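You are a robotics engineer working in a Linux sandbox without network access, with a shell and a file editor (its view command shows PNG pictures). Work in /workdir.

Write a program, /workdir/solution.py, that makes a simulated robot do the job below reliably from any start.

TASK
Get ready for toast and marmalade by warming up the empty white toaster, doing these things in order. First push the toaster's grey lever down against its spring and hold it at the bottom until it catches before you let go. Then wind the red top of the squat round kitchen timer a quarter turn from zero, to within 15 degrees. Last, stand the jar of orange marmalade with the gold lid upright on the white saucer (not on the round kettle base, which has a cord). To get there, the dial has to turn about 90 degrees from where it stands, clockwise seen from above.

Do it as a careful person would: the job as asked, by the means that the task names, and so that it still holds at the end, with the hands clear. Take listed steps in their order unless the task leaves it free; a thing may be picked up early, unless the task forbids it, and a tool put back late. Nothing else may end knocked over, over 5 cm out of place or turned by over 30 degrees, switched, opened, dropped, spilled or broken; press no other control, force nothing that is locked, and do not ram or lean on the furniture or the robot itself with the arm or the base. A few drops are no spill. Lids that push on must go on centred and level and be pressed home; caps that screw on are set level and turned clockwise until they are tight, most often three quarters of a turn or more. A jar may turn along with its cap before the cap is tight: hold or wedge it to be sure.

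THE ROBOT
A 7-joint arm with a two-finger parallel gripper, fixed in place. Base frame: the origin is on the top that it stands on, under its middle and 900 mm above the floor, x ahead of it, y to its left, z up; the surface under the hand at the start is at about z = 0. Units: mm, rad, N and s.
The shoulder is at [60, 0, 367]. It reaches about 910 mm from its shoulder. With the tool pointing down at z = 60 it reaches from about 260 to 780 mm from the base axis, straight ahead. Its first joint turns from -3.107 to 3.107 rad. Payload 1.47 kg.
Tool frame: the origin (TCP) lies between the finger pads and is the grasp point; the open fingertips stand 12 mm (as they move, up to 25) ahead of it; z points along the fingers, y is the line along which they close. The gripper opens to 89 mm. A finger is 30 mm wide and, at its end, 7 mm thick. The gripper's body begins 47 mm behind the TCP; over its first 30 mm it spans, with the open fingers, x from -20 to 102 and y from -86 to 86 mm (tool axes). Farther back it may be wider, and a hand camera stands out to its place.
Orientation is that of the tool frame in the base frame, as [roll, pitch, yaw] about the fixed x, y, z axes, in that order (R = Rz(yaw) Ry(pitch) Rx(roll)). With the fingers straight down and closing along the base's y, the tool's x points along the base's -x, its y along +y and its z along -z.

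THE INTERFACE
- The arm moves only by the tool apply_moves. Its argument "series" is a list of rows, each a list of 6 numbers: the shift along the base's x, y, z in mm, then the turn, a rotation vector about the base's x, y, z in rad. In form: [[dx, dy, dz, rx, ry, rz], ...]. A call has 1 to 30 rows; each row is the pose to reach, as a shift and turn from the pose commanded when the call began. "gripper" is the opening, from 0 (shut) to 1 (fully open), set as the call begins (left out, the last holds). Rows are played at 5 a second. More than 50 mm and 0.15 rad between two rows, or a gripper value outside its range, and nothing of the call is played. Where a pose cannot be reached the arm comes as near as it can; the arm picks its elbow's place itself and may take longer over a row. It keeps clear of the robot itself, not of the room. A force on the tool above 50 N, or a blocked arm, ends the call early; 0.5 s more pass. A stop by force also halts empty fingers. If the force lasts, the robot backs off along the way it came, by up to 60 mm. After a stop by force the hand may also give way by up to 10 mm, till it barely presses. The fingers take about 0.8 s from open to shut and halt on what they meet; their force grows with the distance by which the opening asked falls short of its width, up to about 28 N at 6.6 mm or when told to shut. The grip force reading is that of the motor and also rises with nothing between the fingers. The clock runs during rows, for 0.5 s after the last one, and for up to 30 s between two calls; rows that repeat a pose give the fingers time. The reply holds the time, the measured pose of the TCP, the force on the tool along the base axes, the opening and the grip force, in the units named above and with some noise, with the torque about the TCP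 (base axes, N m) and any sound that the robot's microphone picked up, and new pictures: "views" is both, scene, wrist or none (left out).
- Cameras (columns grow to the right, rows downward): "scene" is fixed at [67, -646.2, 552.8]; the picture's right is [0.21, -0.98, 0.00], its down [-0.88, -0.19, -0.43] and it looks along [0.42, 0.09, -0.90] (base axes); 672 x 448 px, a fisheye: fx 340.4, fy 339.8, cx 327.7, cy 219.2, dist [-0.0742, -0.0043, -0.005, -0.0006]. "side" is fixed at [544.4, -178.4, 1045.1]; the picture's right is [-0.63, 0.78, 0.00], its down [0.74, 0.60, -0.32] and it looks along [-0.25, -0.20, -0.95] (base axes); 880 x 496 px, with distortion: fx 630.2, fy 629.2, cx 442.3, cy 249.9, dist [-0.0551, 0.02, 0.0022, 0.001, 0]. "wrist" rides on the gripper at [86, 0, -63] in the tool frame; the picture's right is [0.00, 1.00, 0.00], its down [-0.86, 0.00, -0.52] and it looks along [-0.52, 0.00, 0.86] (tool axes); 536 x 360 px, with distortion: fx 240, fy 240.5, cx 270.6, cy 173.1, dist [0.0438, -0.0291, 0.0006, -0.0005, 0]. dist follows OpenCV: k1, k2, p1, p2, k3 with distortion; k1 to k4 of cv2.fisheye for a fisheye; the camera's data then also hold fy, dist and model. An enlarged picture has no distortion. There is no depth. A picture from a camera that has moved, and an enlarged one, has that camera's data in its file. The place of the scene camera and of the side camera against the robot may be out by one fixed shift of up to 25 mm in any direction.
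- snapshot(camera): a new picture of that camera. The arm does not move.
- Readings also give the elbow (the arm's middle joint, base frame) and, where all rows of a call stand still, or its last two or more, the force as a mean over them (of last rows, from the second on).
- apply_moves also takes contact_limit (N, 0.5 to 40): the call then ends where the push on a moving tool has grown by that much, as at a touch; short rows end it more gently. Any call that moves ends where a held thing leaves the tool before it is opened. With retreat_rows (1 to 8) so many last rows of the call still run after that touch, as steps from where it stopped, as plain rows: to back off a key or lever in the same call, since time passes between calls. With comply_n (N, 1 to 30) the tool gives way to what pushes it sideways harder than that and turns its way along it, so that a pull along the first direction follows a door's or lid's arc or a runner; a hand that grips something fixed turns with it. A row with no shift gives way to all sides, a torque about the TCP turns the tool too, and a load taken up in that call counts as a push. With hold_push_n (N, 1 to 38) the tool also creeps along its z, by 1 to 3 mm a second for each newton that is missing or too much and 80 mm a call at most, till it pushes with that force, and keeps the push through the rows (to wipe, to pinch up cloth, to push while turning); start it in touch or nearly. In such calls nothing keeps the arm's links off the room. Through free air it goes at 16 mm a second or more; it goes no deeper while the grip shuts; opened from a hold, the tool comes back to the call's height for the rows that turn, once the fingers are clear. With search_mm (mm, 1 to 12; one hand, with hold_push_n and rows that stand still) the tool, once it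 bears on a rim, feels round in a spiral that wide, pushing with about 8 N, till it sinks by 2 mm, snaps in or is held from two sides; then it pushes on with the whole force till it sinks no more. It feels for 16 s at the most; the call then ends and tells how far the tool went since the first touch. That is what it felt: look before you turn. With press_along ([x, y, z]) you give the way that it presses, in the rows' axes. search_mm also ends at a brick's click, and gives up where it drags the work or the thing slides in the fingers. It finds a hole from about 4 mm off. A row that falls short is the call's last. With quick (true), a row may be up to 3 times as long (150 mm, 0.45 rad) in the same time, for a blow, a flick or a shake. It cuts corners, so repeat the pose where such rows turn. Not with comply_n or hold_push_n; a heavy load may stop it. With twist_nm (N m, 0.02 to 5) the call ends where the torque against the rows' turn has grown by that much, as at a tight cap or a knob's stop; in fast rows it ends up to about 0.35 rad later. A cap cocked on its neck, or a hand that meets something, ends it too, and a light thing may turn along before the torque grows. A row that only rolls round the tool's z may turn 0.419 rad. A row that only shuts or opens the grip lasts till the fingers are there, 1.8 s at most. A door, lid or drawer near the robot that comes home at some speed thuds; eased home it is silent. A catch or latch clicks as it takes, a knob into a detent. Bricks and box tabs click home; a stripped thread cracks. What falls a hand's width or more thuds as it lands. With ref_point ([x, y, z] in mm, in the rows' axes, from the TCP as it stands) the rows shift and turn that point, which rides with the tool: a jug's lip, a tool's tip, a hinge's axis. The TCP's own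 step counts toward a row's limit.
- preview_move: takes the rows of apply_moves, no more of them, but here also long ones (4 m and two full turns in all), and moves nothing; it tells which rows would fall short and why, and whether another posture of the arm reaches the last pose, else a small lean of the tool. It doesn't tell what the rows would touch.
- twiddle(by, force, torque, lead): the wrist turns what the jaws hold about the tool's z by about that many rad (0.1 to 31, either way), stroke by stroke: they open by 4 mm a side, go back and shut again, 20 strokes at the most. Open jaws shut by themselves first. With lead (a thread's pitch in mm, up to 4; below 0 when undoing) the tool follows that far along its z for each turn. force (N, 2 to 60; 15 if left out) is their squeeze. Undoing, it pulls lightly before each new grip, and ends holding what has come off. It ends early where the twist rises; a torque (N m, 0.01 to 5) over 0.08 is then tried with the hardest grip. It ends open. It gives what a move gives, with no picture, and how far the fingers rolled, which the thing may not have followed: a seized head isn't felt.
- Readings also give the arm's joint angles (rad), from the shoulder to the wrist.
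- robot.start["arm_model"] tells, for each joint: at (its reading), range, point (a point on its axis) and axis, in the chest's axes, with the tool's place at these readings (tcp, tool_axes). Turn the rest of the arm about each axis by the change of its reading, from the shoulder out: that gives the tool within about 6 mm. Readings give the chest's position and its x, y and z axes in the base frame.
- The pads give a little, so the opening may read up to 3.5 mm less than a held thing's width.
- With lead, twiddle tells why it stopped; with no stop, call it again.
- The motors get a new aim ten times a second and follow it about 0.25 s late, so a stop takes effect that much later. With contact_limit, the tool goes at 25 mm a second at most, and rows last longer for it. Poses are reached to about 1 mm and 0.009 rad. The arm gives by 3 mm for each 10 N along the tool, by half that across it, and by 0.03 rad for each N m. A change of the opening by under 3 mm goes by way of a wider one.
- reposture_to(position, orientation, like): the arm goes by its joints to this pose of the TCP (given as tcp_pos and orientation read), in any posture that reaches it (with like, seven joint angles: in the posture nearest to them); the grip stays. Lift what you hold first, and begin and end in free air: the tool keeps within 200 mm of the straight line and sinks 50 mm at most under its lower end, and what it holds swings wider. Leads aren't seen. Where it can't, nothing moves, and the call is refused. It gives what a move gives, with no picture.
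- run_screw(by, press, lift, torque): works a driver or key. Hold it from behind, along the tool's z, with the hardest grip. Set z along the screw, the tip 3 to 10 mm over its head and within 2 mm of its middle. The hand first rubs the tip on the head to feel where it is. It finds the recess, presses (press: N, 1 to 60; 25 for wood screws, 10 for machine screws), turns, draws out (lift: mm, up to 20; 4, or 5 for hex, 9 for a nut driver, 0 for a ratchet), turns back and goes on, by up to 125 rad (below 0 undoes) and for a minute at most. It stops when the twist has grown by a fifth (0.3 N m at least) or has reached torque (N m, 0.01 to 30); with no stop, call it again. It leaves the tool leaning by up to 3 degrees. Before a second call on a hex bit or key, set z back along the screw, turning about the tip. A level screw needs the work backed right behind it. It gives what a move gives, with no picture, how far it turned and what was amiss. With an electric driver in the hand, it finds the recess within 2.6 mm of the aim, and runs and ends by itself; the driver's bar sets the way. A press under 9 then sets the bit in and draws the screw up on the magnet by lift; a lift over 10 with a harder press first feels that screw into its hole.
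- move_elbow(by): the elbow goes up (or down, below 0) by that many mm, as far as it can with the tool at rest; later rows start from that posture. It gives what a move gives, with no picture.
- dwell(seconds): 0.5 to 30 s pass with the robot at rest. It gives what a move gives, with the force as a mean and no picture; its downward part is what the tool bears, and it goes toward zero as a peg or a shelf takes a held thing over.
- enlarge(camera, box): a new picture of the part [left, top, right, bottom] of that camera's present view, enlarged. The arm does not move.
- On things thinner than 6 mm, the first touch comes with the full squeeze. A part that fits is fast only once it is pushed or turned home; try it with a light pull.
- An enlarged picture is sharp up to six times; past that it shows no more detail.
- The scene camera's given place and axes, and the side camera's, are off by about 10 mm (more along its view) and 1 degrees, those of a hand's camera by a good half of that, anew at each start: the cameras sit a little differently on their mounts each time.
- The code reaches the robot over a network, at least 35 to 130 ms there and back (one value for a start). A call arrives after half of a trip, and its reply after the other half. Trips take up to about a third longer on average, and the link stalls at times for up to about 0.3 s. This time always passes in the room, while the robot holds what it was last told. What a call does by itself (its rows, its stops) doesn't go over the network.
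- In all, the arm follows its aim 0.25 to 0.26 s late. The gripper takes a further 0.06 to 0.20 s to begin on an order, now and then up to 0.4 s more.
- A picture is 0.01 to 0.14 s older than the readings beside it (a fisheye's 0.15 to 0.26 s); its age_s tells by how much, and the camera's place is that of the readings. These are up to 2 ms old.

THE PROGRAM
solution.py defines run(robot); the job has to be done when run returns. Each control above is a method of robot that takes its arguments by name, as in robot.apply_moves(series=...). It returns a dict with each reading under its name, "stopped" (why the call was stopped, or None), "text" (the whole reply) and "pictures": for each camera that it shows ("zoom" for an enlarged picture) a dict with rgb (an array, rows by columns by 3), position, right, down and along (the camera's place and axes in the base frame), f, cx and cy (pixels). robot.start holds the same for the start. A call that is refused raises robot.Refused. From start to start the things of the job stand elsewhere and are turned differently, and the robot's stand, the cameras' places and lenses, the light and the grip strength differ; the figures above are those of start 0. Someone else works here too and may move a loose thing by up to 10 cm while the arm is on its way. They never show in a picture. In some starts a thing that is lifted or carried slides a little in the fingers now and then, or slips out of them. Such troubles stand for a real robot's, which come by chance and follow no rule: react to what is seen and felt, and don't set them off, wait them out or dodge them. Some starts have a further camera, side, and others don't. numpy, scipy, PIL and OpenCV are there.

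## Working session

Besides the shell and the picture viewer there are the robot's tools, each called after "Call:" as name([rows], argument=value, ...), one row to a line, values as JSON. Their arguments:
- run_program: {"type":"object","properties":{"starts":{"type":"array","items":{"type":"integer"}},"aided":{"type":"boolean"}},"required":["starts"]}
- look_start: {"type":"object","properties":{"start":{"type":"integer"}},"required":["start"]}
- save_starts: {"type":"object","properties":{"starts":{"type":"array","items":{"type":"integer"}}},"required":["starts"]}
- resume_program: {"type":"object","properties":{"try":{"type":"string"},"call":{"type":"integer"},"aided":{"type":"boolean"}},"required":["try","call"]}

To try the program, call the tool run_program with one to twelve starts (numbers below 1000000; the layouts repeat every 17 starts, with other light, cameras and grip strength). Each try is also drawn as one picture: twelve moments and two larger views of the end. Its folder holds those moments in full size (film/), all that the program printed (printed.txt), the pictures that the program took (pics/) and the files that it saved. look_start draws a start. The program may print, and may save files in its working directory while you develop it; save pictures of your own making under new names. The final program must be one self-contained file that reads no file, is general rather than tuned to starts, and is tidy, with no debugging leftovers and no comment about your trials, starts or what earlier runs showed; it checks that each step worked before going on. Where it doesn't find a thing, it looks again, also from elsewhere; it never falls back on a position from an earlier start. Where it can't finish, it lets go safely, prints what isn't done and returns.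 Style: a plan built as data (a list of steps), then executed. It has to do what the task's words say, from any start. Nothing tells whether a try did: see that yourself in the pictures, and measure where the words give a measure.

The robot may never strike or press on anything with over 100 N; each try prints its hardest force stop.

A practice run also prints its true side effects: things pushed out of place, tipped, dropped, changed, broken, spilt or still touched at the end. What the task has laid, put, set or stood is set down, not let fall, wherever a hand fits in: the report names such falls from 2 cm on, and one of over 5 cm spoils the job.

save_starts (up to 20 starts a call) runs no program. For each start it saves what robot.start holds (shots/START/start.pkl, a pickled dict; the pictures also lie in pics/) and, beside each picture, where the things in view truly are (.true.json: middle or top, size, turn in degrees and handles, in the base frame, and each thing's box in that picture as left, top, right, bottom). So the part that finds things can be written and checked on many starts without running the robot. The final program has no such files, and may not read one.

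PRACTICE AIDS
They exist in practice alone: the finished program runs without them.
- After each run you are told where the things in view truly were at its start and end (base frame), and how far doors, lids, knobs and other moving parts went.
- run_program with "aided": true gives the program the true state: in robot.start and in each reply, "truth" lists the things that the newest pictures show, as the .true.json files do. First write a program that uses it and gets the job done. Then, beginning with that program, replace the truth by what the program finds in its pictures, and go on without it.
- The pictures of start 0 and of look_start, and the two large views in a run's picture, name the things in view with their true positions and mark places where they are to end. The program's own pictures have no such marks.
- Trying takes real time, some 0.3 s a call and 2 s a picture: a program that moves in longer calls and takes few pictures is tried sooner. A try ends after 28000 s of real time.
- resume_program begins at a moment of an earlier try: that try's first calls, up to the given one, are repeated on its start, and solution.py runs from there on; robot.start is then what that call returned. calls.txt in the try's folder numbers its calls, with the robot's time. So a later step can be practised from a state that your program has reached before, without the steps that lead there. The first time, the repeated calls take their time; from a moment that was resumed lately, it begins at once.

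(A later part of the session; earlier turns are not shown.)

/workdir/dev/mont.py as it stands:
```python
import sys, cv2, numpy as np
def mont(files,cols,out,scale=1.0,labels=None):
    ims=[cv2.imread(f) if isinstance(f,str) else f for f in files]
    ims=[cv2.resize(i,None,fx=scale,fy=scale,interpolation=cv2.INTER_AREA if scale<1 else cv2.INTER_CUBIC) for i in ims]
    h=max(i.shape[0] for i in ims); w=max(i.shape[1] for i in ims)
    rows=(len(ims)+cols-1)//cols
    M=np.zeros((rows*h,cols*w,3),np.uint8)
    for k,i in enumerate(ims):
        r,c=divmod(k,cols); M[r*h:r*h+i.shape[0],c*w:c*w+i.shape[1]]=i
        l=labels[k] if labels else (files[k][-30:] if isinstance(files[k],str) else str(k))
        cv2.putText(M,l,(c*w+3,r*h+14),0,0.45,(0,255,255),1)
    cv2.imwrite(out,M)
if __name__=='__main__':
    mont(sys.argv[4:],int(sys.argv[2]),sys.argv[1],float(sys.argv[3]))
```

View /workdir/dev/m1.png

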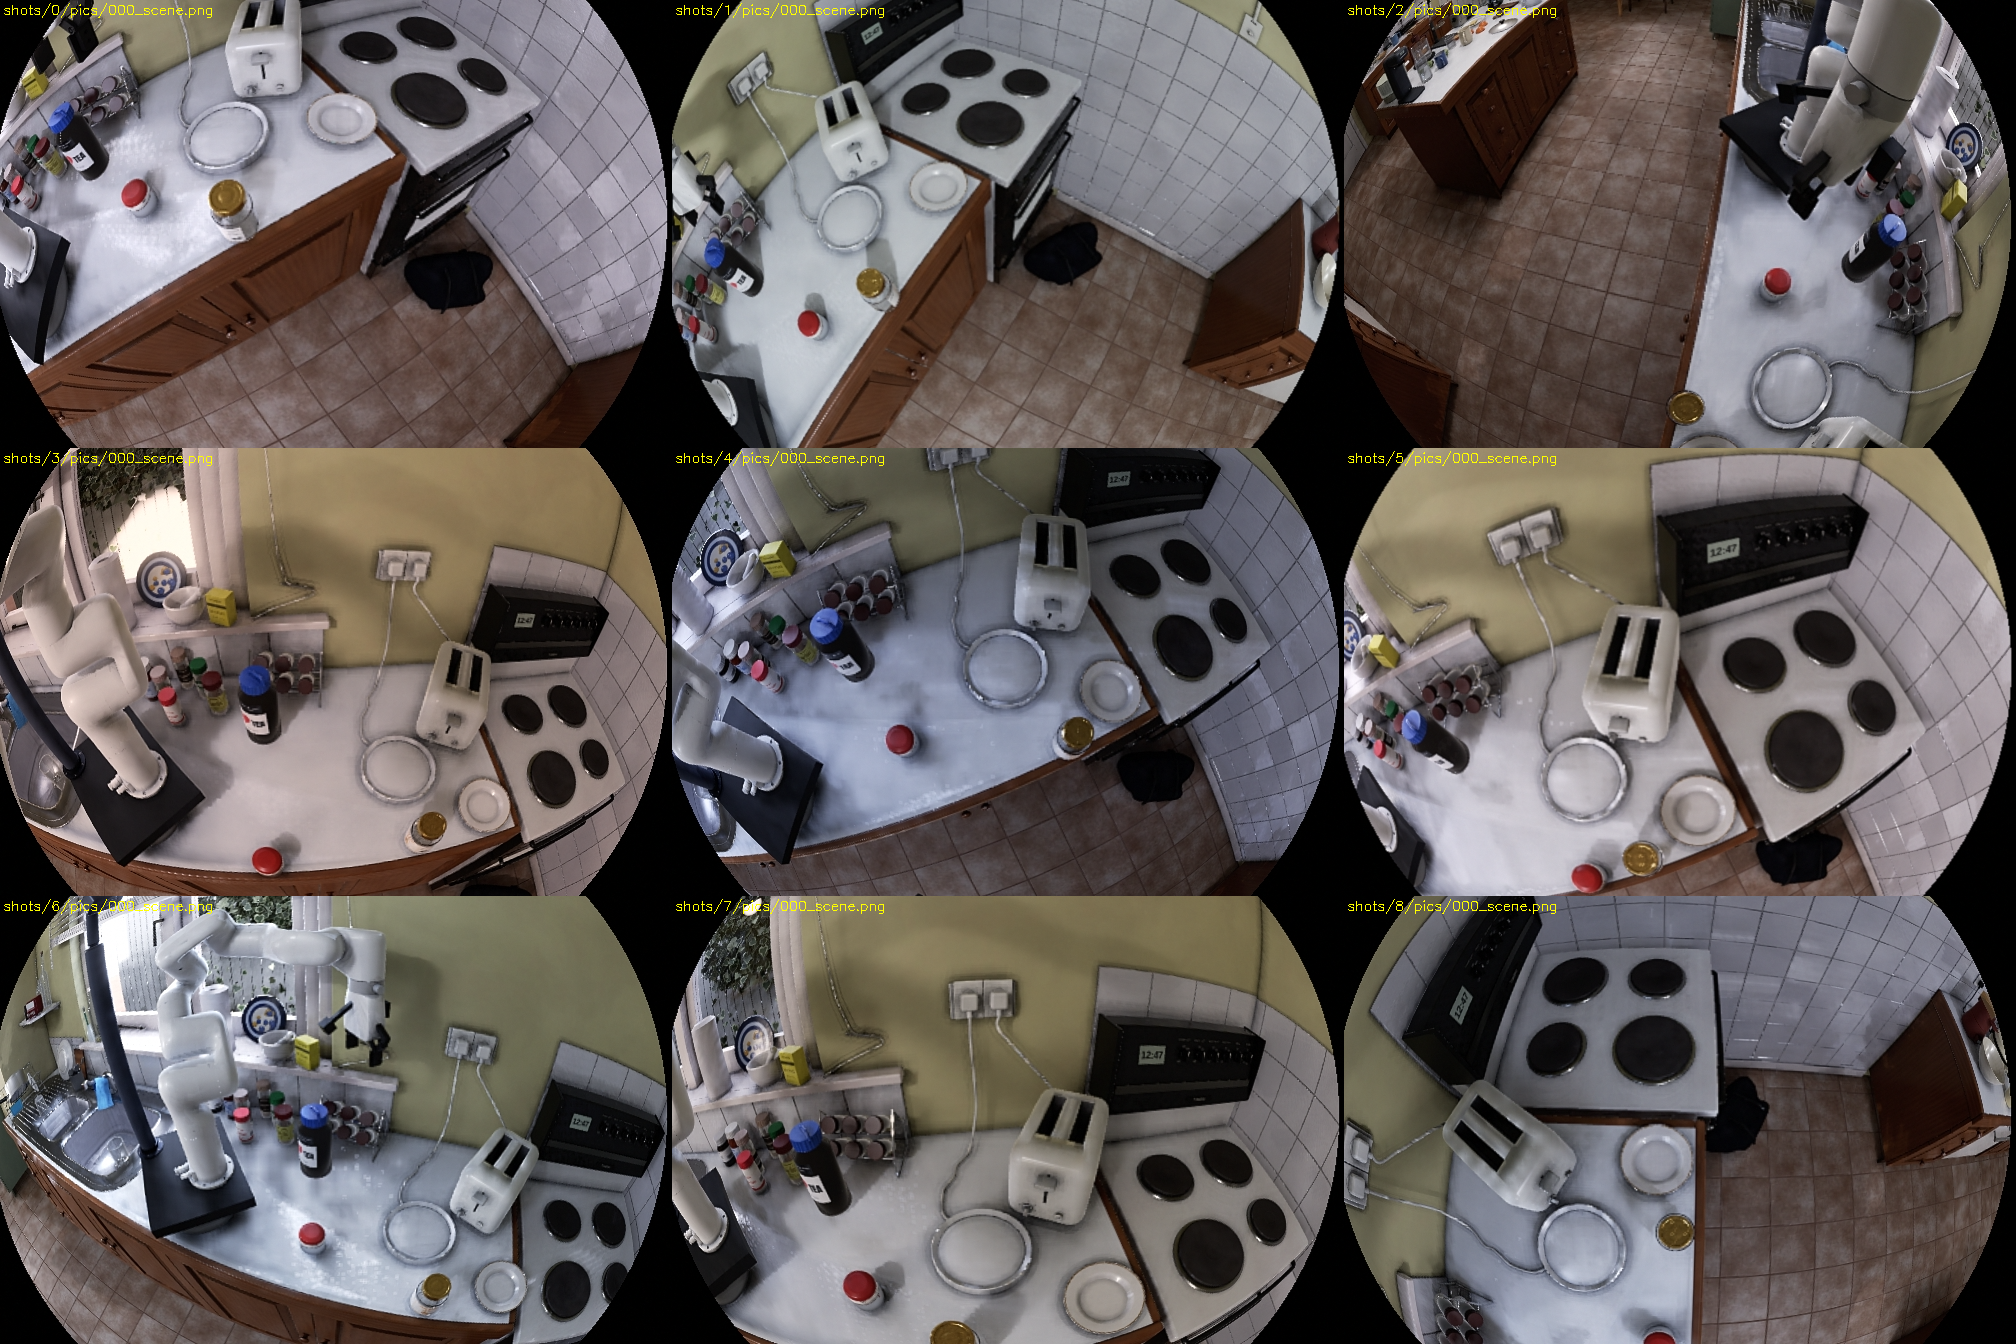

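View /workdir/dev/m3.png

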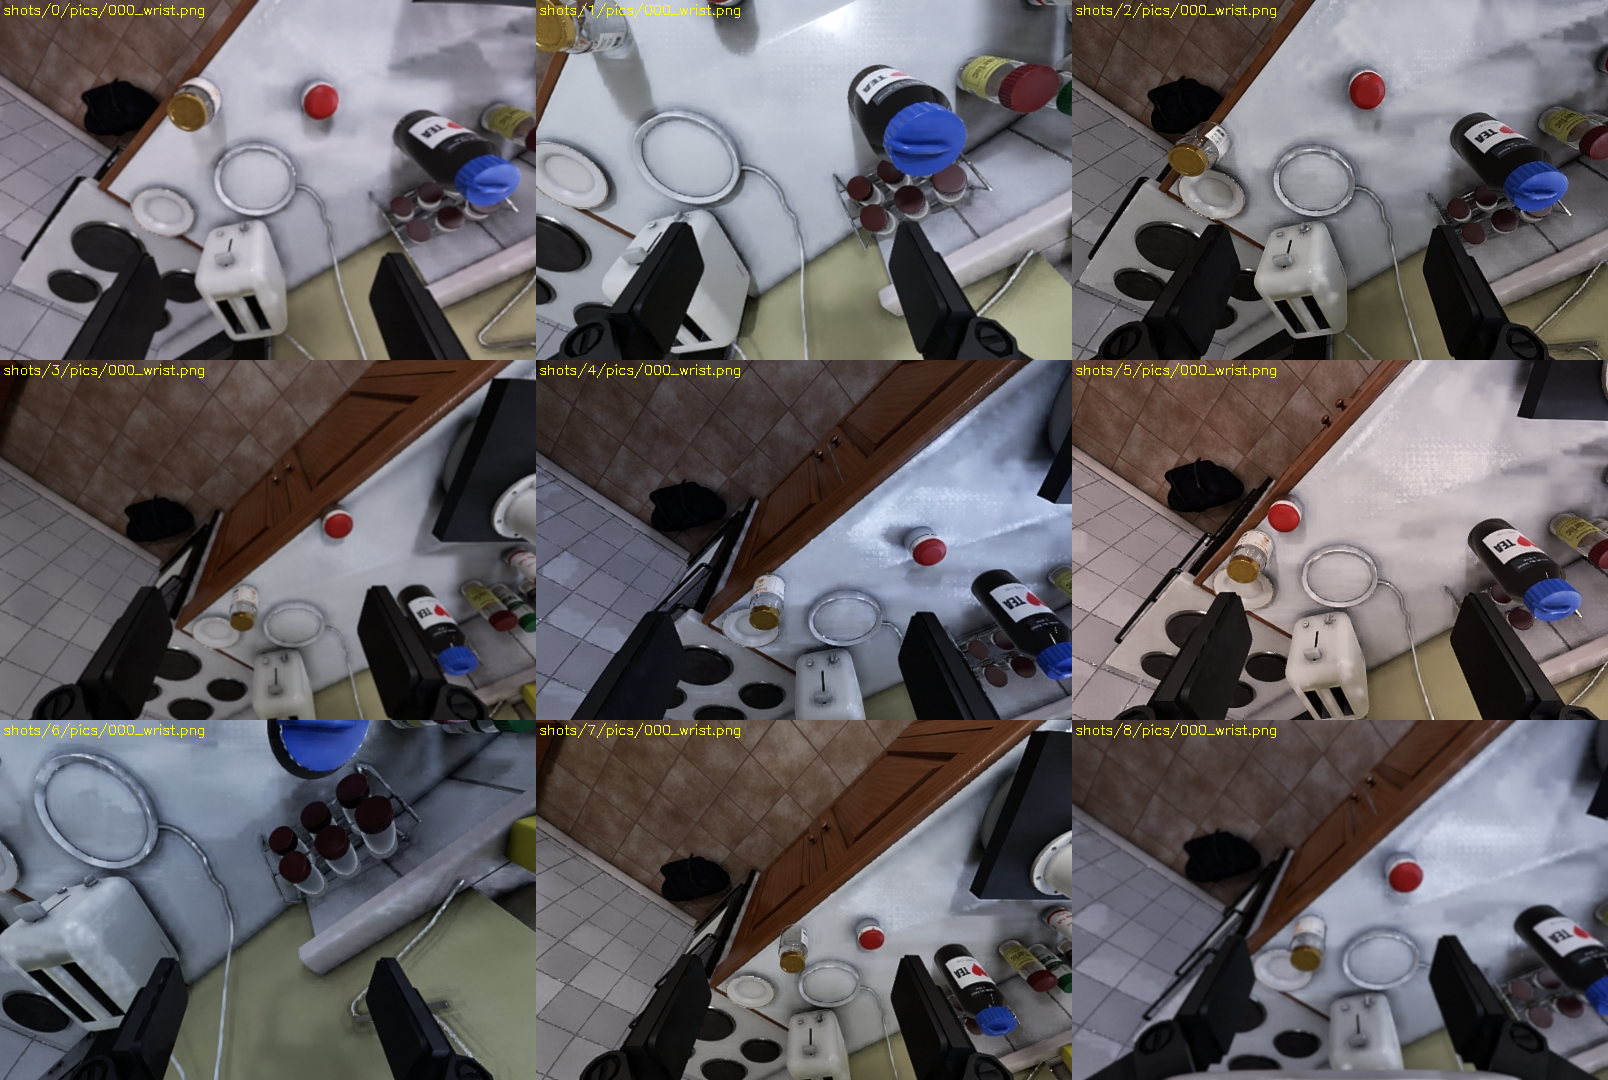

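```bash
cd /workdir; cat > dev/mounts.py <<'E'
import pickle, json, glob, sys, os
import numpy as np
from scipy.spatial.transform import Rotation as Rot
np.set_printoptions(precision=3,suppress=True,linewidth=200)
for i in map(int,sys.argv[1:]):
    s=pickle.load(open(f'shots/{i}/start.pkl','rb'))
    R=Rot.from_euler('xyz',s['orientation']).as_matrix(); p=np.array(s['tcp_pos'])
    w=s['pictures']['wrist']
    print(i,R.T@(w['position']-p),R.T@w['along'],R.T@w['right'],w['f'],w['cx'],w['cy'],w['dist'],w['rgb'].shape,s['width'],s['chest position'], 'side' in s['pictures'] and s['pictures']['side']['position'])
E
python3 dev/mounts.py $(seq 0 16)
python3 dev/mont.py dev/m5.png 3 0.7 $(for i in 1 2 3 4 5 6 7 8 9; do echo shots/$i/pics/000_side.png; done)
```

```text
0 [ 87.337   0.276 -62.487] [-0.517  0.001  0.856] [-0.     1.    -0.001] 240.0 270.6 173.1 [ 0.044 -0.029  0.001 -0.001  0.   ] (360, 536, 3) 88.8 [0.2, 0.2, 367.1] [ 544.4 -178.4 1045.1]
1 [ 86.999  -1.126 -62.4  ] [-0.516 -0.001  0.856] [0.001 1.    0.001] 240.0 270.6 173.1 [ 0.044 -0.029  0.001 -0.001  0.   ] (360, 536, 3) 88.8 [-0.0, -0.0, 366.9] [ 493.2 -616.9 1050.6]
2 [ 86.7     1.198 -62.401] [-0.519  0.001  0.855] [-0.     1.    -0.001] 240.0 270.6 173.1 [ 0.044 -0.029  0.001 -0.001  0.   ] (360, 536, 3) 88.7 [0.2, 0.2, 367.1] [ 531.6 -375.3 1054.1]
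3 [ 85.4    0.06 -62.9 ] [-0.517 -0.002  0.856] [0.001 1.    0.002] 240.0 270.6 173.1 [ 0.044 -0.029  0.001 -0.001  0.   ] (360, 536, 3) 89.0 [0.0, -0.0, 367.1] [ 352.9 -370.  1112.8]
4 [ 85.9    0.94 -62.6 ] [-0.517  0.002  0.856] [ 0.002  1.    -0.001] 240.0 270.6 173.1 [ 0.044 -0.029  0.001 -0.001  0.   ] (360, 536, 3) 88.9 [-0.0, 0.0, 366.8] [ 347.2  -83.6 1028. ]
5 [ 85.6    -0.398 -62.7  ] [-0.517 -0.001  0.856] [-0.001  1.     0.001] 240.0 270.6 173.1 [ 0.044 -0.029  0.001 -0.001  0.   ] (360, 536, 3) 88.6 [0.1, -0.2, 367.0] [ 568.9 -222.3  958.4]
6 [ 86.702  -1.099 -62.699] [-0.517  0.001  0.856] [ 0.001  1.    -0.001] 240.0 270.6 173.1 [ 0.044 -0.029  0.001 -0.001  0.   ] (360, 536, 3) 88.8 [-0.1, -0.1, 367.0] [ 277.2   94.  1375.7]
7 [ 85.625  -0.175 -62.529] [-0.516  0.001  0.856] [0.002 1.    0.   ] 240.0 270.6 173.1 [ 0.044 -0.029  0.001 -0.001  0.   ] (360, 536, 3) 88.9 [0.1, -0.0, 367.1] [ 211.  -747.4 1000.6]
8 [ 87.301  -0.335 -62.6  ] [-0.516  0.     0.857] [-0.001  1.    -0.001] 240.0 270.6 173.1 [ 0.044 -0.029  0.001 -0.001  0.   ] (360, 536, 3) 88.9 [0.2, -0.0, 367.0] [ 522.6 -474.7 1036.5]
9 [ 85.998   1.1   -62.801] [-0.516 -0.001  0.856] [-0.001  1.     0.001] 240.0 270.6 173.1 [ 0.044 -0.029  0.001 -0.001  0.   ] (360, 536, 3) 88.7 [-0.2, 0.1, 366.9] [ 262.8 -451.6 1041. ]
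10 [ 86.3     0.728 -62.7  ] [-0.518  0.001  0.855] [ 0.001  1.    -0.   ] 240.0 270.6 173.1 [ 0.044 -0.029  0.001 -0.001  0.   ] (360, 536, 3) 88.8 [0.2, -0.0, 366.9] [ 546.2 -595.3 1012.8]
11 [ 86.999   0.914 -62.601] [-0.517  0.002  0.856] [ 0.002  1.    -0.   ] 240.0 270.6 173.1 [ 0.044 -0.029  0.001 -0.001  0.   ] (360, 536, 3) 89.0 [0.0, -0.0, 367.0] [ 400.6  -90.8 1031.7]
12 [ 87.1     0.426 -62.7  ] [-0.517  0.     0.856] [-0.     1.    -0.001] 240.0 270.6 173.1 [ 0.044 -0.029  0.001 -0.001  0.   ] (360, 536, 3) 89.0 [0.1, -0.1, 367.1] [ 534.5 -185.6 1008.2]
13 [ 85.699  -1.487 -61.699] [-0.517  0.002  0.856] [ 0.001  1.    -0.001] 240.0 270.6 173.1 [ 0.044 -0.029  0.001 -0.001  0.   ] (360, 536, 3) 88.7 [0.0, -0.0, 367.0] [ 427.9 -106.9 1002.4]
14 [ 86.4     0.798 -62.4  ] [-0.517 -0.001  0.856] [0.    1.    0.001] 240.0 270.6 173.1 [ 0.044 -0.029  0.001 -0.001  0.   ] (360, 536, 3) 88.7 [-0.0, -0.1, 367.0] [ 246.2   26.  1320.5]
15 [ 85.1     0.113 -62.7  ] [-0.519  0.001  0.855] [-0.     1.    -0.001] 240.0 270.6 173.1 [ 0.044 -0.029  0.001 -0.001  0.   ] (360, 536, 3) 89.0 [-0.1, 0.1, 367.0] [ 412.9 -198.4 1064. ]
16 [ 85.701   0.812 -62.6  ] [-0.517  0.001  0.856] [0.001 1.    0.   ] 240.0 270.6 173.1 [ 0.044 -0.029  0.001 -0.001  0.   ] (360, 536, 3) 88.7 [0.1, 0.1, 366.9] [ 518.  -104.6 1004.6]
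```

View /workdir/dev/m5.png

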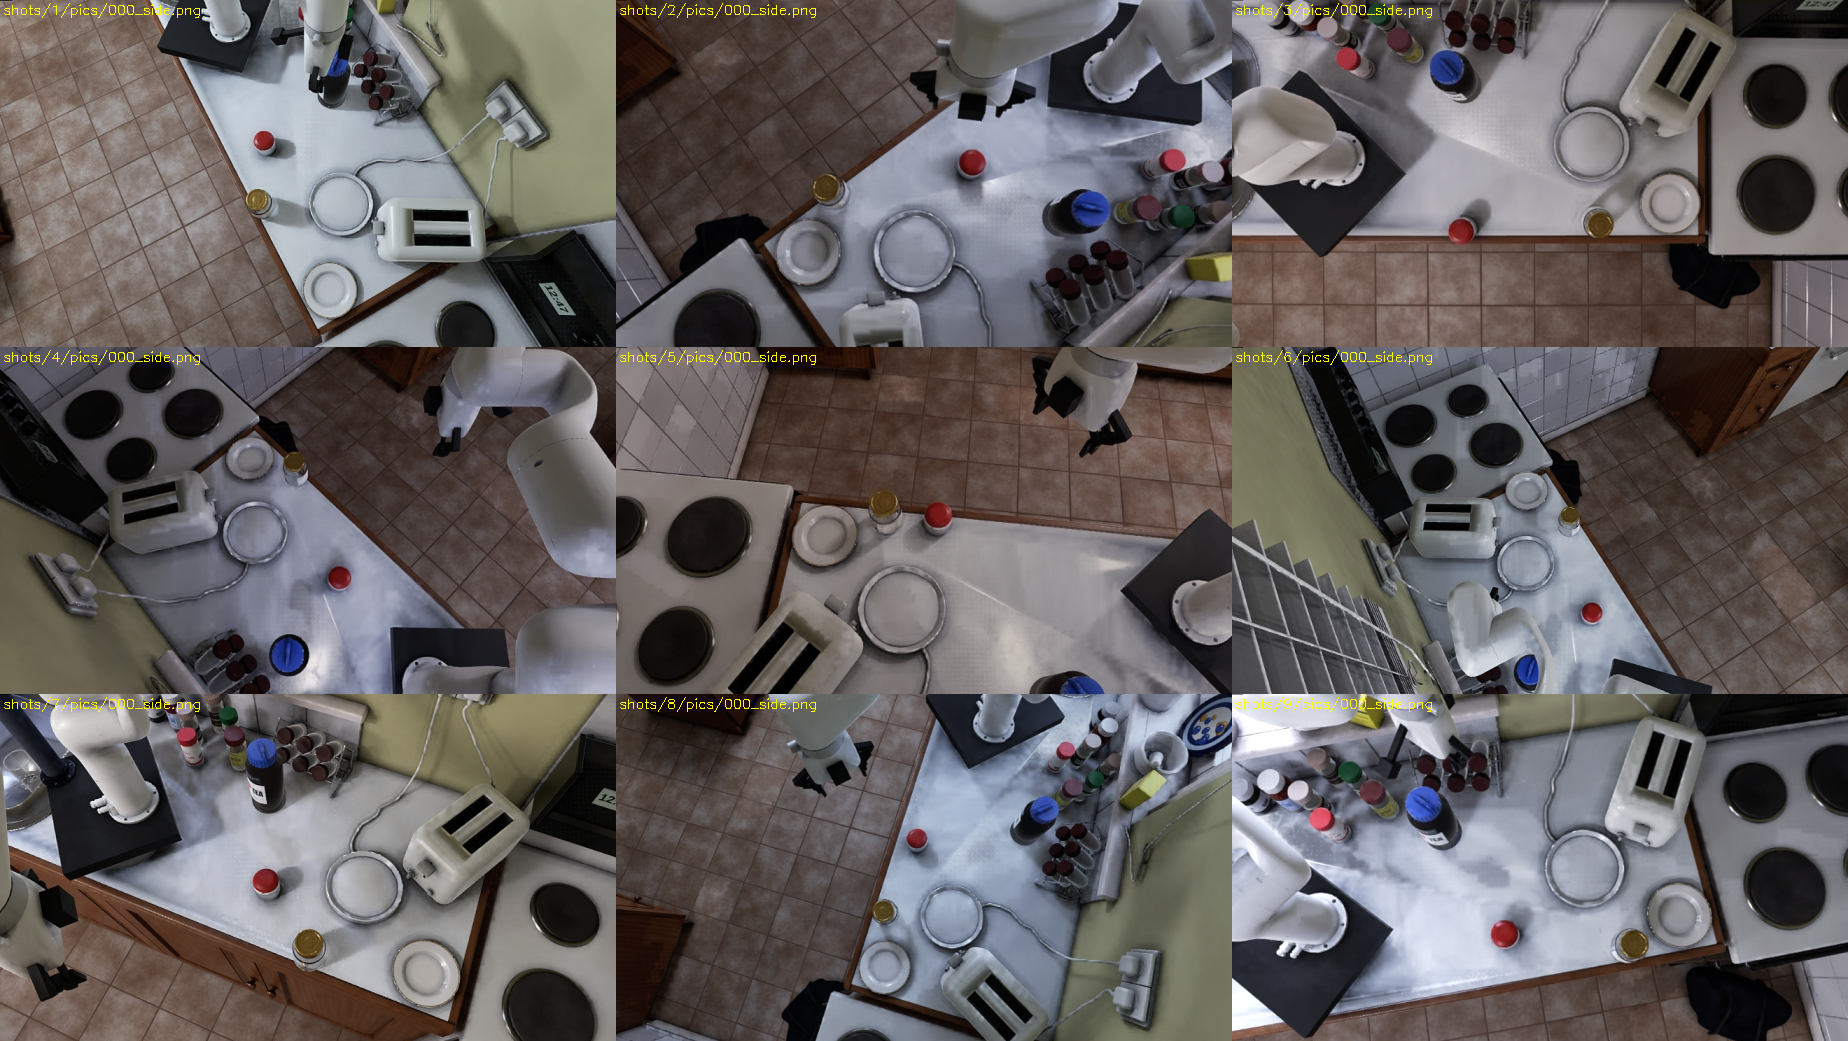

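Call:
look_start(start=5)

```text
time_s: 0.0
tcp_pos: [182.5, -383.0, 406.6]
orientation: [3.141, 0.0, -3.142]
wrist_force: [-0.2, -0.4, -0.7]
moment: [0.0, 0.0, 0.05]
width: 88.6
grip_force: 0.1
joint angles: [-1.361, -0.264, 0.087, 2.084, 0.023, 1.319, 1.859]
elbow: [60.8, 24.7, 664.4]
chest position: [0.1, -0.2, 367.0]
chest axes: [[1.0, 0.0, 0.0], [0.0, 1.0, 0.0], [0.0, 0.0, 1.0]]
pictures: runs/002_start5/pics/000_scene.png, runs/002_start5/pics/000_wrist.png, runs/002_start5/pics/000_side.png
```

```bash
cd /workdir; cat > dev/explore1.py <<'E'
import numpy as np, pickle
from scipy.spatial.transform import Rotation as Rot
SH=np.array([60.,0,367])
def frame(az,tilt,roll=0.):
    "tool leaning outward by tilt toward azimuth az, camera on top"
    a,t=np.radians(az),np.radians(tilt)
    u=np.array([np.cos(a),np.sin(a),0]); up=np.array([0,0,1.])
    z=np.sin(t)*u-np.cos(t)*up; x=np.cos(t)*u+np.sin(t)*up
    return np.c_[x,np.cross(z,x),z]@Rot.from_euler('z',roll,degrees=True).as_matrix()
class A:
    def __init__(s,r): s.r=r; s.last=r.start; s.log=[]
    @property
    def p(s): return np.array(s.last['tcp_pos'])
    @property
    def R(s): return Rot.from_euler('xyz',s.last['orientation']).as_matrix()
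    def go(s,p,R,**k):
        while True:
            d=np.array(p)-s.p; w=Rot.from_matrix(R@s.R.T).as_rotvec()
            n=int(max(np.linalg.norm(d)/40,np.linalg.norm(w)/0.13))+1
            rows=[list(np.r_[d,w]*(i+1)/n) for i in range(min(n,29))]
            rows.append(rows[-1])
            s.last=s.r.apply_moves(series=rows,**k)
            print('go',np.round(p),'->',s.last['tcp_pos'],s.last['joint angles'],s.last['stopped'],np.round(Rot.from_matrix(R@s.R.T).as_rotvec(),4))
            if n<=29 or s.last['stopped']: break
    def snap(s):
        o=s.r.snapshot(camera='wrist'); return o
    def zoom(s,box):
        o=s.r.enlarge(camera='wrist',box=box); return o
def run(robot):
    a=A(robot)
    T={t['name']:t for t in robot.start['truth']}
    print(robot.start.keys())
    CAM=np.array([86,0,-63.]); AL=np.array([-.517,0,.856])
    def view(target,dist,az,tilt,roll=0):
        R=frame(az,tilt,roll)
        a.go(np.array(target)-R@(CAM+AL*dist),R)
    a.go([400,-380,400],frame(-45,31))
    o=a.snap(); print(o.keys(), o['text'])
    o=a.zoom([0,0,536,360]); print(o.keys(), o['text'], {k:(v if k!='rgb' else v.shape) for k,v in o['pictures']['zoom'].items()})
    h=np.array(T['toaster lever']['handles'][0])
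    view(h,300,-20,50); a.snap(); o=a.zoom([170,70,370,270]);print({k:(v if k!='rgb' else v.shape) for k,v in o['pictures']['zoom'].items()})
    view(h,200,14.6,80); a.snap(); a.zoom([170,70,370,270])
    view(h,200,-30,60); a.snap(); a.zoom([170,70,370,270])
    a.go([400,-380,350],frame(-45,31))
    d=np.array(T['dial']['centre'])
    view(d,250,-45,31); a.snap(); a.zoom([220,120,320,220])
    view(d,200,-45,0); a.snap(); a.zoom([210,110,330,230])
    view(d,200,45,0); a.snap(); a.zoom([210,110,330,230])
    view(d,200,-135,0); a.snap(); a.zoom([210,110,330,230])
    a.go([350,-380,350],frame(-45,31))
    j=np.array(T['orange marmalade jar']['centre'])
    view(j,280,-60,50); a.snap(); a.zoom([210,110,330,230])
    s=np.array(T['saucer']['centre'])
    view(s,300,-50,50); a.snap(); a.zoom([170,70,370,270])
E
cp dev/explore1.py solution.py
```

```text
(no output)
```

Call:
run_program(starts=[0], aided=true)

```text
start 0: the program ran to its end; ended at 30 s after 32 calls; force stops 0; side effects: none; picture: runs/003_start0/film.png
truly, at the start (base frame, mm): toaster lever middle [666.0, -393.0, 120.0], slid to -0.0 (shut 0.0, open 58.0); dial middle [279.0, -235.0, 48.0], turned to 0.0 degrees (shut 0.0, open 355.0); orange marmalade jar middle [283.0, -456.0, 52.0], turned -156.0 degrees; saucer middle [561.0, -588.0, 10.0], turned 45.0 degrees; lid middle [283.0, -455.0, 100.0], turned -156.0 degrees; drink bottle cap middle [349.0, -26.0, 195.0], turned -93.0 degrees; kitchen timer middle [279.0, -235.0, 17.0], turned 43.0 degrees
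truly, at the end (base frame, mm): toaster lever middle [666.0, -393.0, 120.0], slid to -0.0 (shut 0.0, open 58.0); dial middle [279.0, -235.0, 48.0], turned to 0.0 degrees (shut 0.0, open 355.0); orange marmalade jar middle [283.0, -456.0, 52.0], turned -156.0 degrees; saucer middle [561.0, -588.0, 10.0], turned 45.0 degrees; kitchen timer middle [279.0, -235.0, 17.0], turned 43.0 degrees; lid middle [283.0, -455.0, 100.0], turned -156.0 degrees; drink bottle cap middle [349.0, -26.0, 195.0], turned -93.0 degrees; drink bottle middle [349.0, -26.0, 102.0], turned -93.0 degrees; kettle base middle [469.0, -359.0, 12.0], turned -83.0 degrees; oregano jar lid middle [487.0, -48.0, 78.0], turned -53.0 degrees; cumin jar lid middle [452.0, -2.0, 78.0], turned -53.0 degrees; thyme jar lid middle [507.0, -34.0, 130.0], turned -53.0 degrees; cloves jar lid middle [472.0, 12.0, 130.0], turned -53.0 degrees; paprika jar lid middle [418.0, 44.0, 78.0], turned -53.0 degrees; chilli jar lid middle [437.0, 59.0, 130.0], turned -53.0 degrees; browning dial middle [572.0, -387.0, 52.0], turned to 0.0 degrees (shut 0.0, open 270.0)
truly, parts that move: toaster lever slides from 0 (shut) to 58 (open) mm: -0 at the start, -0 to -0 on the way, -0 at the end; dial turns from 0 (shut) to 355 (open) degrees: 0 at the start, 0 to 0 on the way, 0 at the end; browning dial turns from 0 (shut) to 270 (open) degrees: 0 at the start, 0 to 0 on the way, 0 at the end; toaster cancel button slides from 0 (shut) to 4 (open) mm: -0 at the start, -0 to -0 on the way, -0 at the end
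 'text', 'time_s', 'tcp_pos', 'orientation', 'wrist_force', 'moment', 'width', 'grip_force', 'joint angles', 'elbow', 'chest position', 'chest axes', 'truth', 'pictures', 'arm_model'])
go [ 400 -380  400] -> [400.2, -380.4, 399.9] [-0.639, -0.25, -0.201, 2.299, -0.038, 0.553, -0.033] None [-0.0014 -0.0058  0.0004]
dict_keys(['stopped', 'text', 'taken', 'truth', 'pictures']) taken
dict_keys(['stopped', 'text', '0.97 times; it has an f, cx and cy of its own', 'truth', 'pictures']) 0.97 times; it has an f, cx and cy of its own {'position': array([ 429.3, -409.6,  497.7]), 'right': array([-0.7071, -0.7071,  0.0018]), 'down': array([-0.7071,  0.7071,  0.0095]), 'along': array([-0.008 ,  0.0054, -1.    ]), 'f': 233.5, 'cx': 270.5, 'cy': 171.5, 'age_s': 0.052, 'rgb': (357, 536, 3)}
go [ 473. -382.  326.] -> [472.6, -381.4, 325.3] [-0.068, 0.019, -0.689, 2.267, 1.503, 0.325, -1.761] None [-0.0003  0.0058 -0.0048]
{'position': array([ 477.8, -383.8,  431.5]), 'right': array([-0.3374, -0.9414, -0.0039]), 'down': array([-0.8895,  0.3202, -0.3258]), 'along': array([ 0.3079, -0.1065, -0.9454]), 'f': 432.5, 'cx': 268.9, 'cy': 184.2, 'age_s': 0.054, 'rgb': (357, 536, 3)}
go [ 471. -444.  184.] -> [470.8, -444.7, 184.8] [-0.737, 0.892, -0.586, 1.796, 1.868, 1.696, -2.517] None [-0.0033 -0.0031  0.0016]
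go [ 497. -375.  217.] -> [497.5, -375.0, 216.7] [-0.136, 0.337, -0.602, 2.25, 2.615, 0.522, -2.604] None [ 0.001  -0.0019 -0.0025]
go [ 400 -380  350] -> [399.8, -380.2, 349.3] [-0.611, -0.194, -0.234, 2.4, -0.021, 0.389, -0.051] None [-0.001   0.0009 -0.0002]
go [ 250. -206.  200.] -> [255.4, -212.3, 204.9] [-0.41, -0.885, -0.981, 3.154, -1.489, 0.415, 0.799] None [-0.001   0.0009 -0.0002]
go [ 291. -247.  156.] -> [291.7, -247.8, 156.4] [0.517, -0.398, -1.426, 2.674, -0.695, 0.648, 0.48] None [ 0.0032 -0.0018  0.0056]
go [ 291. -223.  156.] -> [291.6, -222.4, 156.3] [0.565, -0.735, -1.449, 2.691, -1.03, 0.883, -0.819] None [-0.0024  0.0032 -0.0056]
go [ 267. -247.  156.] -> [272.9, -241.0, 156.6] [0.646, -1.838, -1.41, 2.634, -1.559, 1.878, -3.065] None [-0.0069  0.0014  0.7438]
go [ 350 -380  350] -> [272.6, -241.2, 156.6] [0.644, -1.798, -1.415, 2.634, -1.545, 1.845, -3.061] None [-0.6321  0.2448  2.2476]
go [ 234. -371.  211.] -> [271.7, -241.3, 156.6] [0.639, -1.798, -1.415, 2.635, -1.545, 1.845, -3.063] None [-0.91    0.4953  1.901 ]
go [ 494. -508.  188.] -> [272.4, -242.1, 155.9] [0.651, -1.791, -1.415, 2.627, -1.543, 1.848, -3.058] None [-0.9681  0.4257  2.0628]
```

```bash
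cd /workdir; ls runs/003_start0 runs/003_start0/pics; head -40 runs/003_start0/calls.txt | cut -c1-200; cd runs/003_start0/pics; python3 /workdir/dev/mont.py /workdir/dev/m.png 3 1 $(ls *.png | grep -v 000_ | head -12)
```

```text
runs/003_start0:
calls.txt
film
film.png
pics
printed.txt
solution.py

runs/003_start0/pics:
000_scene.json
000_scene.png
000_side.json
000_side.png
000_wrist.json
000_wrist.png
002_wrist.json
002_wrist.png
003_zoom.json
003_zoom.png
006_wrist.json
006_wrist.png
007_zoom.json
007_zoom.png
009_wrist.json
009_wrist.png
010_zoom.json
010_zoom.png
012_wrist.json
012_wrist.png
013_zoom.json
013_zoom.png
017_wrist.json
017_wrist.png
018_zoom.json
018_zoom.png
021_wrist.json
021_wrist.png
022_zoom.json
022_zoom.png
024_wrist.json
024_wrist.png
025_zoom.json
025_zoom.png
028_wrist.json
028_wrist.png
029_zoom.json
029_zoom.png
032_wrist.json
032_wrist.png
033_zoom.json
033_zoom.png
035_wrist.json
035_wrist.png
036_zoom.json
036_zoom.png
1 4.6 s apply_moves
2 4.6 s snapshot
3 4.7 s enlarge
4 6.4 s apply_moves
5 6.5 s snapshot
6 6.5 s enlarge
7 8.7 s apply_moves
8 8.7 s snapshot
9 8.7 s enlarge
10 10.9 s apply_moves
11 10.9 s snapshot
12 11.0 s enlarge
13 13.5 s apply_moves
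14 16.9 s apply_moves
15 16.9 s snapshot
16 17.0 s enlarge
17 18.7 s apply_moves
18 18.8 s snapshot
19 18.8 s enlarge
20 22.2 s apply_moves
21 22.2 s snapshot
22 22.3 s enlarge
23 27.0 s apply_moves
24 27.1 s snapshot
25 27.1 s enlarge
26 27.9 s apply_moves
27 28.6 s apply_moves
28 28.6 s snapshot
29 28.7 s enlarge
30 29.4 s apply_moves
31 29.5 s snapshot
32 29.6 s enlarge
```

View /workdir/dev/m.png

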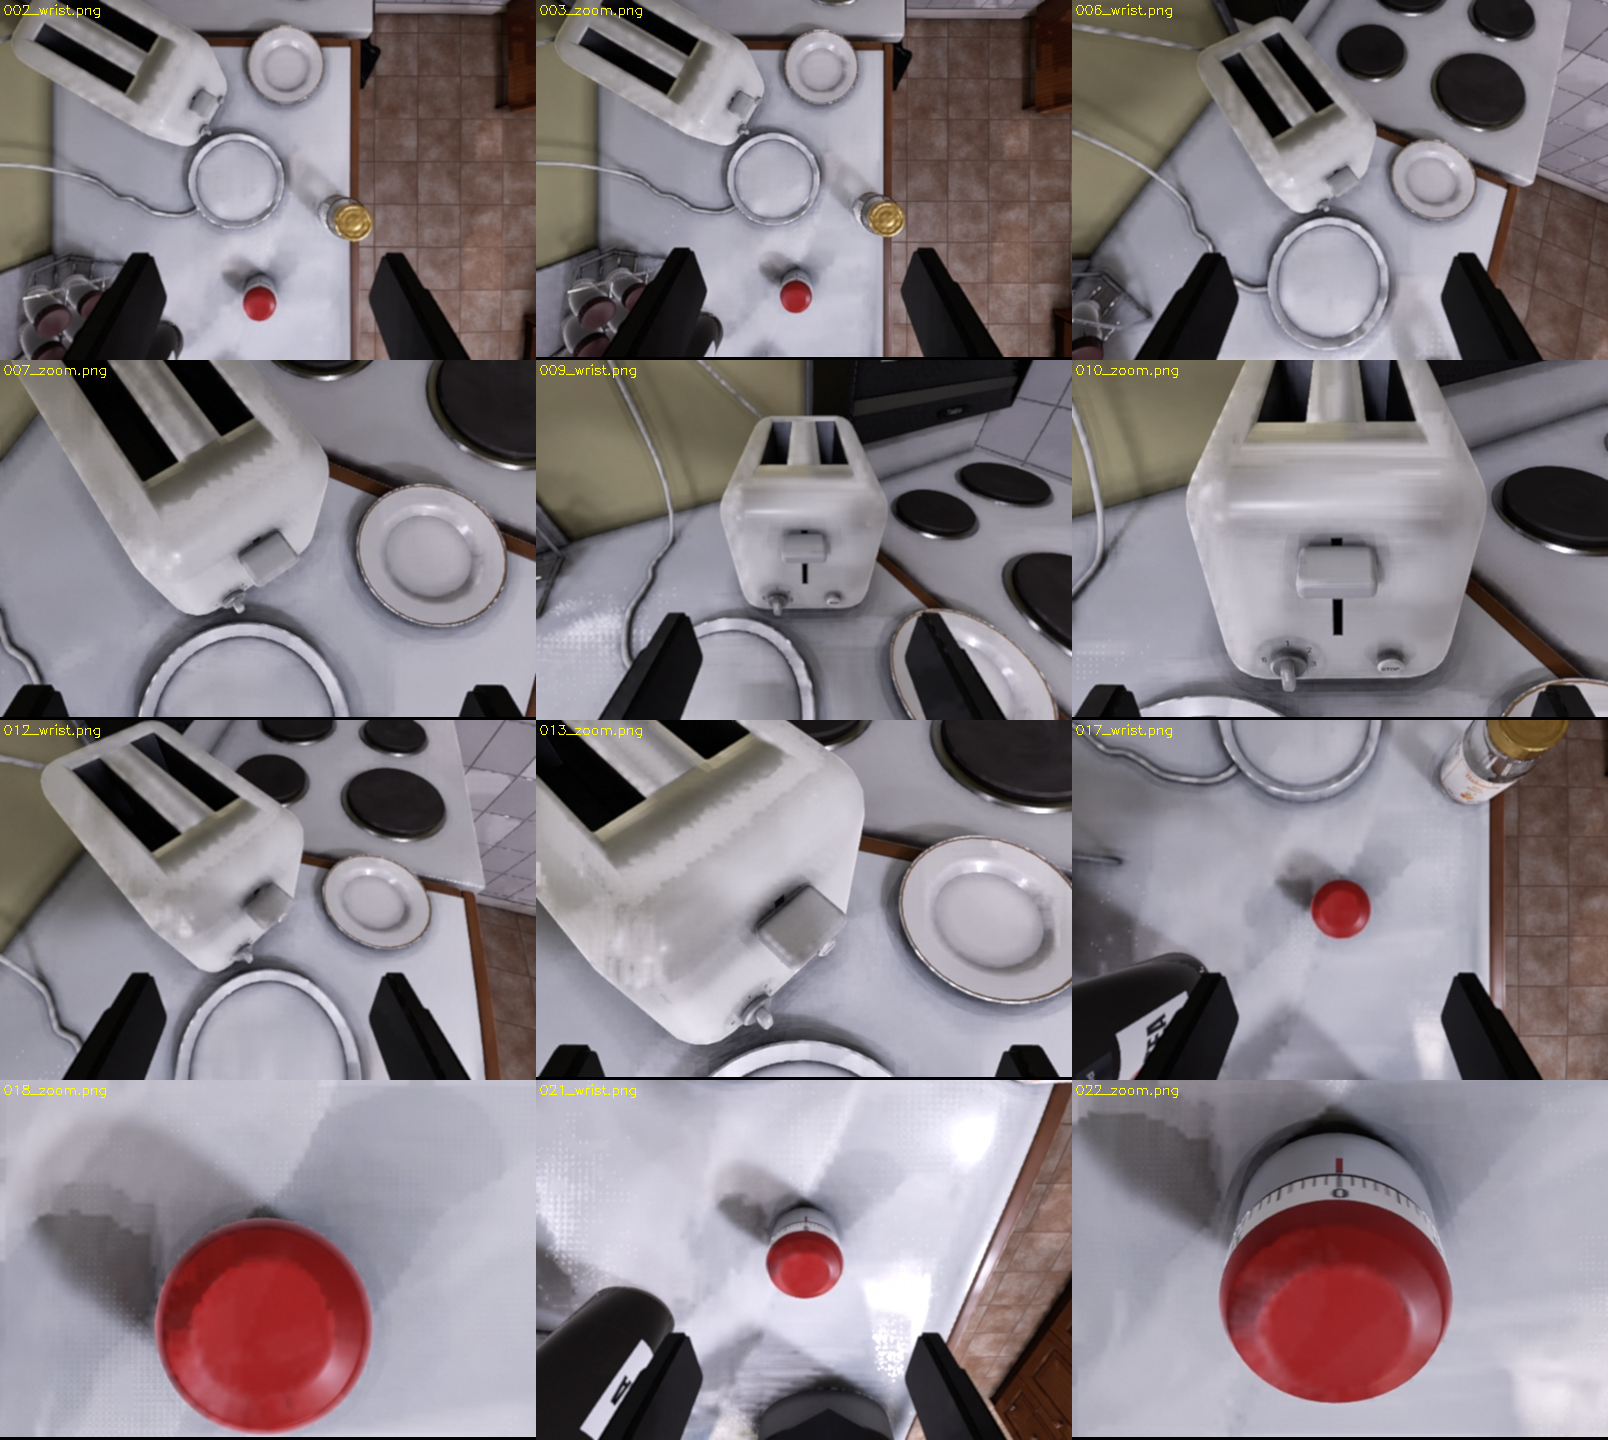

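```bash
cd /workdir; cd runs/003_start0/pics; python3 /workdir/dev/mont.py /workdir/dev/m.png 3 1 024_wrist.png 025_zoom.png 029_zoom.png; cat 025_zoom.json; echo; cat 024_wrist.json; cat ../printed.txt | head -5
```

```text
{"position": [351.0, -161.2, 219.3], "right": [0.7105, -0.7037, -0.0011], "down": [-0.6035, -0.6103, 0.5132], "along": [-0.3618, -0.3639, -0.8583], "f": 718.3, "cx": 269.6, "cy": 187.8, "age_s": 0.053}
{"position": [351.0, -161.2, 219.3], "right": [0.7107, -0.7035, -0.0011], "down": [-0.6034, -0.6104, 0.5132], "along": [-0.3617, -0.364, -0.8584], "f": 240.0, "cx": 270.6, "cy": 173.1, "fy": 240.5, "dist": [0.0438, -0.0291, 0.0006, -0.0005, 0], "model": "radial", "age_s": 0.037}dict_keys(['stopped', 'text', 'time_s', 'tcp_pos', 'orientation', 'wrist_force', 'moment', 'width', 'grip_force', 'joint angles', 'elbow', 'chest position', 'chest axes', 'truth', 'pictures', 'arm_model'])
go [ 400 -380  400] -> [400.2, -380.4, 399.9] [-0.639, -0.25, -0.201, 2.299, -0.038, 0.553, -0.033] None [-0.0014 -0.0058  0.0004]
dict_keys(['stopped', 'text', 'taken', 'truth', 'pictures']) taken
dict_keys(['stopped', 'text', '0.97 times; it has an f, cx and cy of its own', 'truth', 'pictures']) 0.97 times; it has an f, cx and cy of its own {'position': array([ 429.3, -409.6,  497.7]), 'right': array([-0.7071, -0.7071,  0.0018]), 'down': array([-0.7071,  0.7071,  0.0095]), 'along': array([-0.008 ,  0.0054, -1.    ]), 'f': 233.5, 'cx': 270.5, 'cy': 171.5, 'age_s': 0.052, 'rgb': (357, 536, 3)}
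go [ 473. -382.  326.] -> [472.6, -381.4, 325.3] [-0.068, 0.019, -0.689, 2.267, 1.503, 0.325, -1.761] None [-0.0003  0.0058 -0.0048]
```

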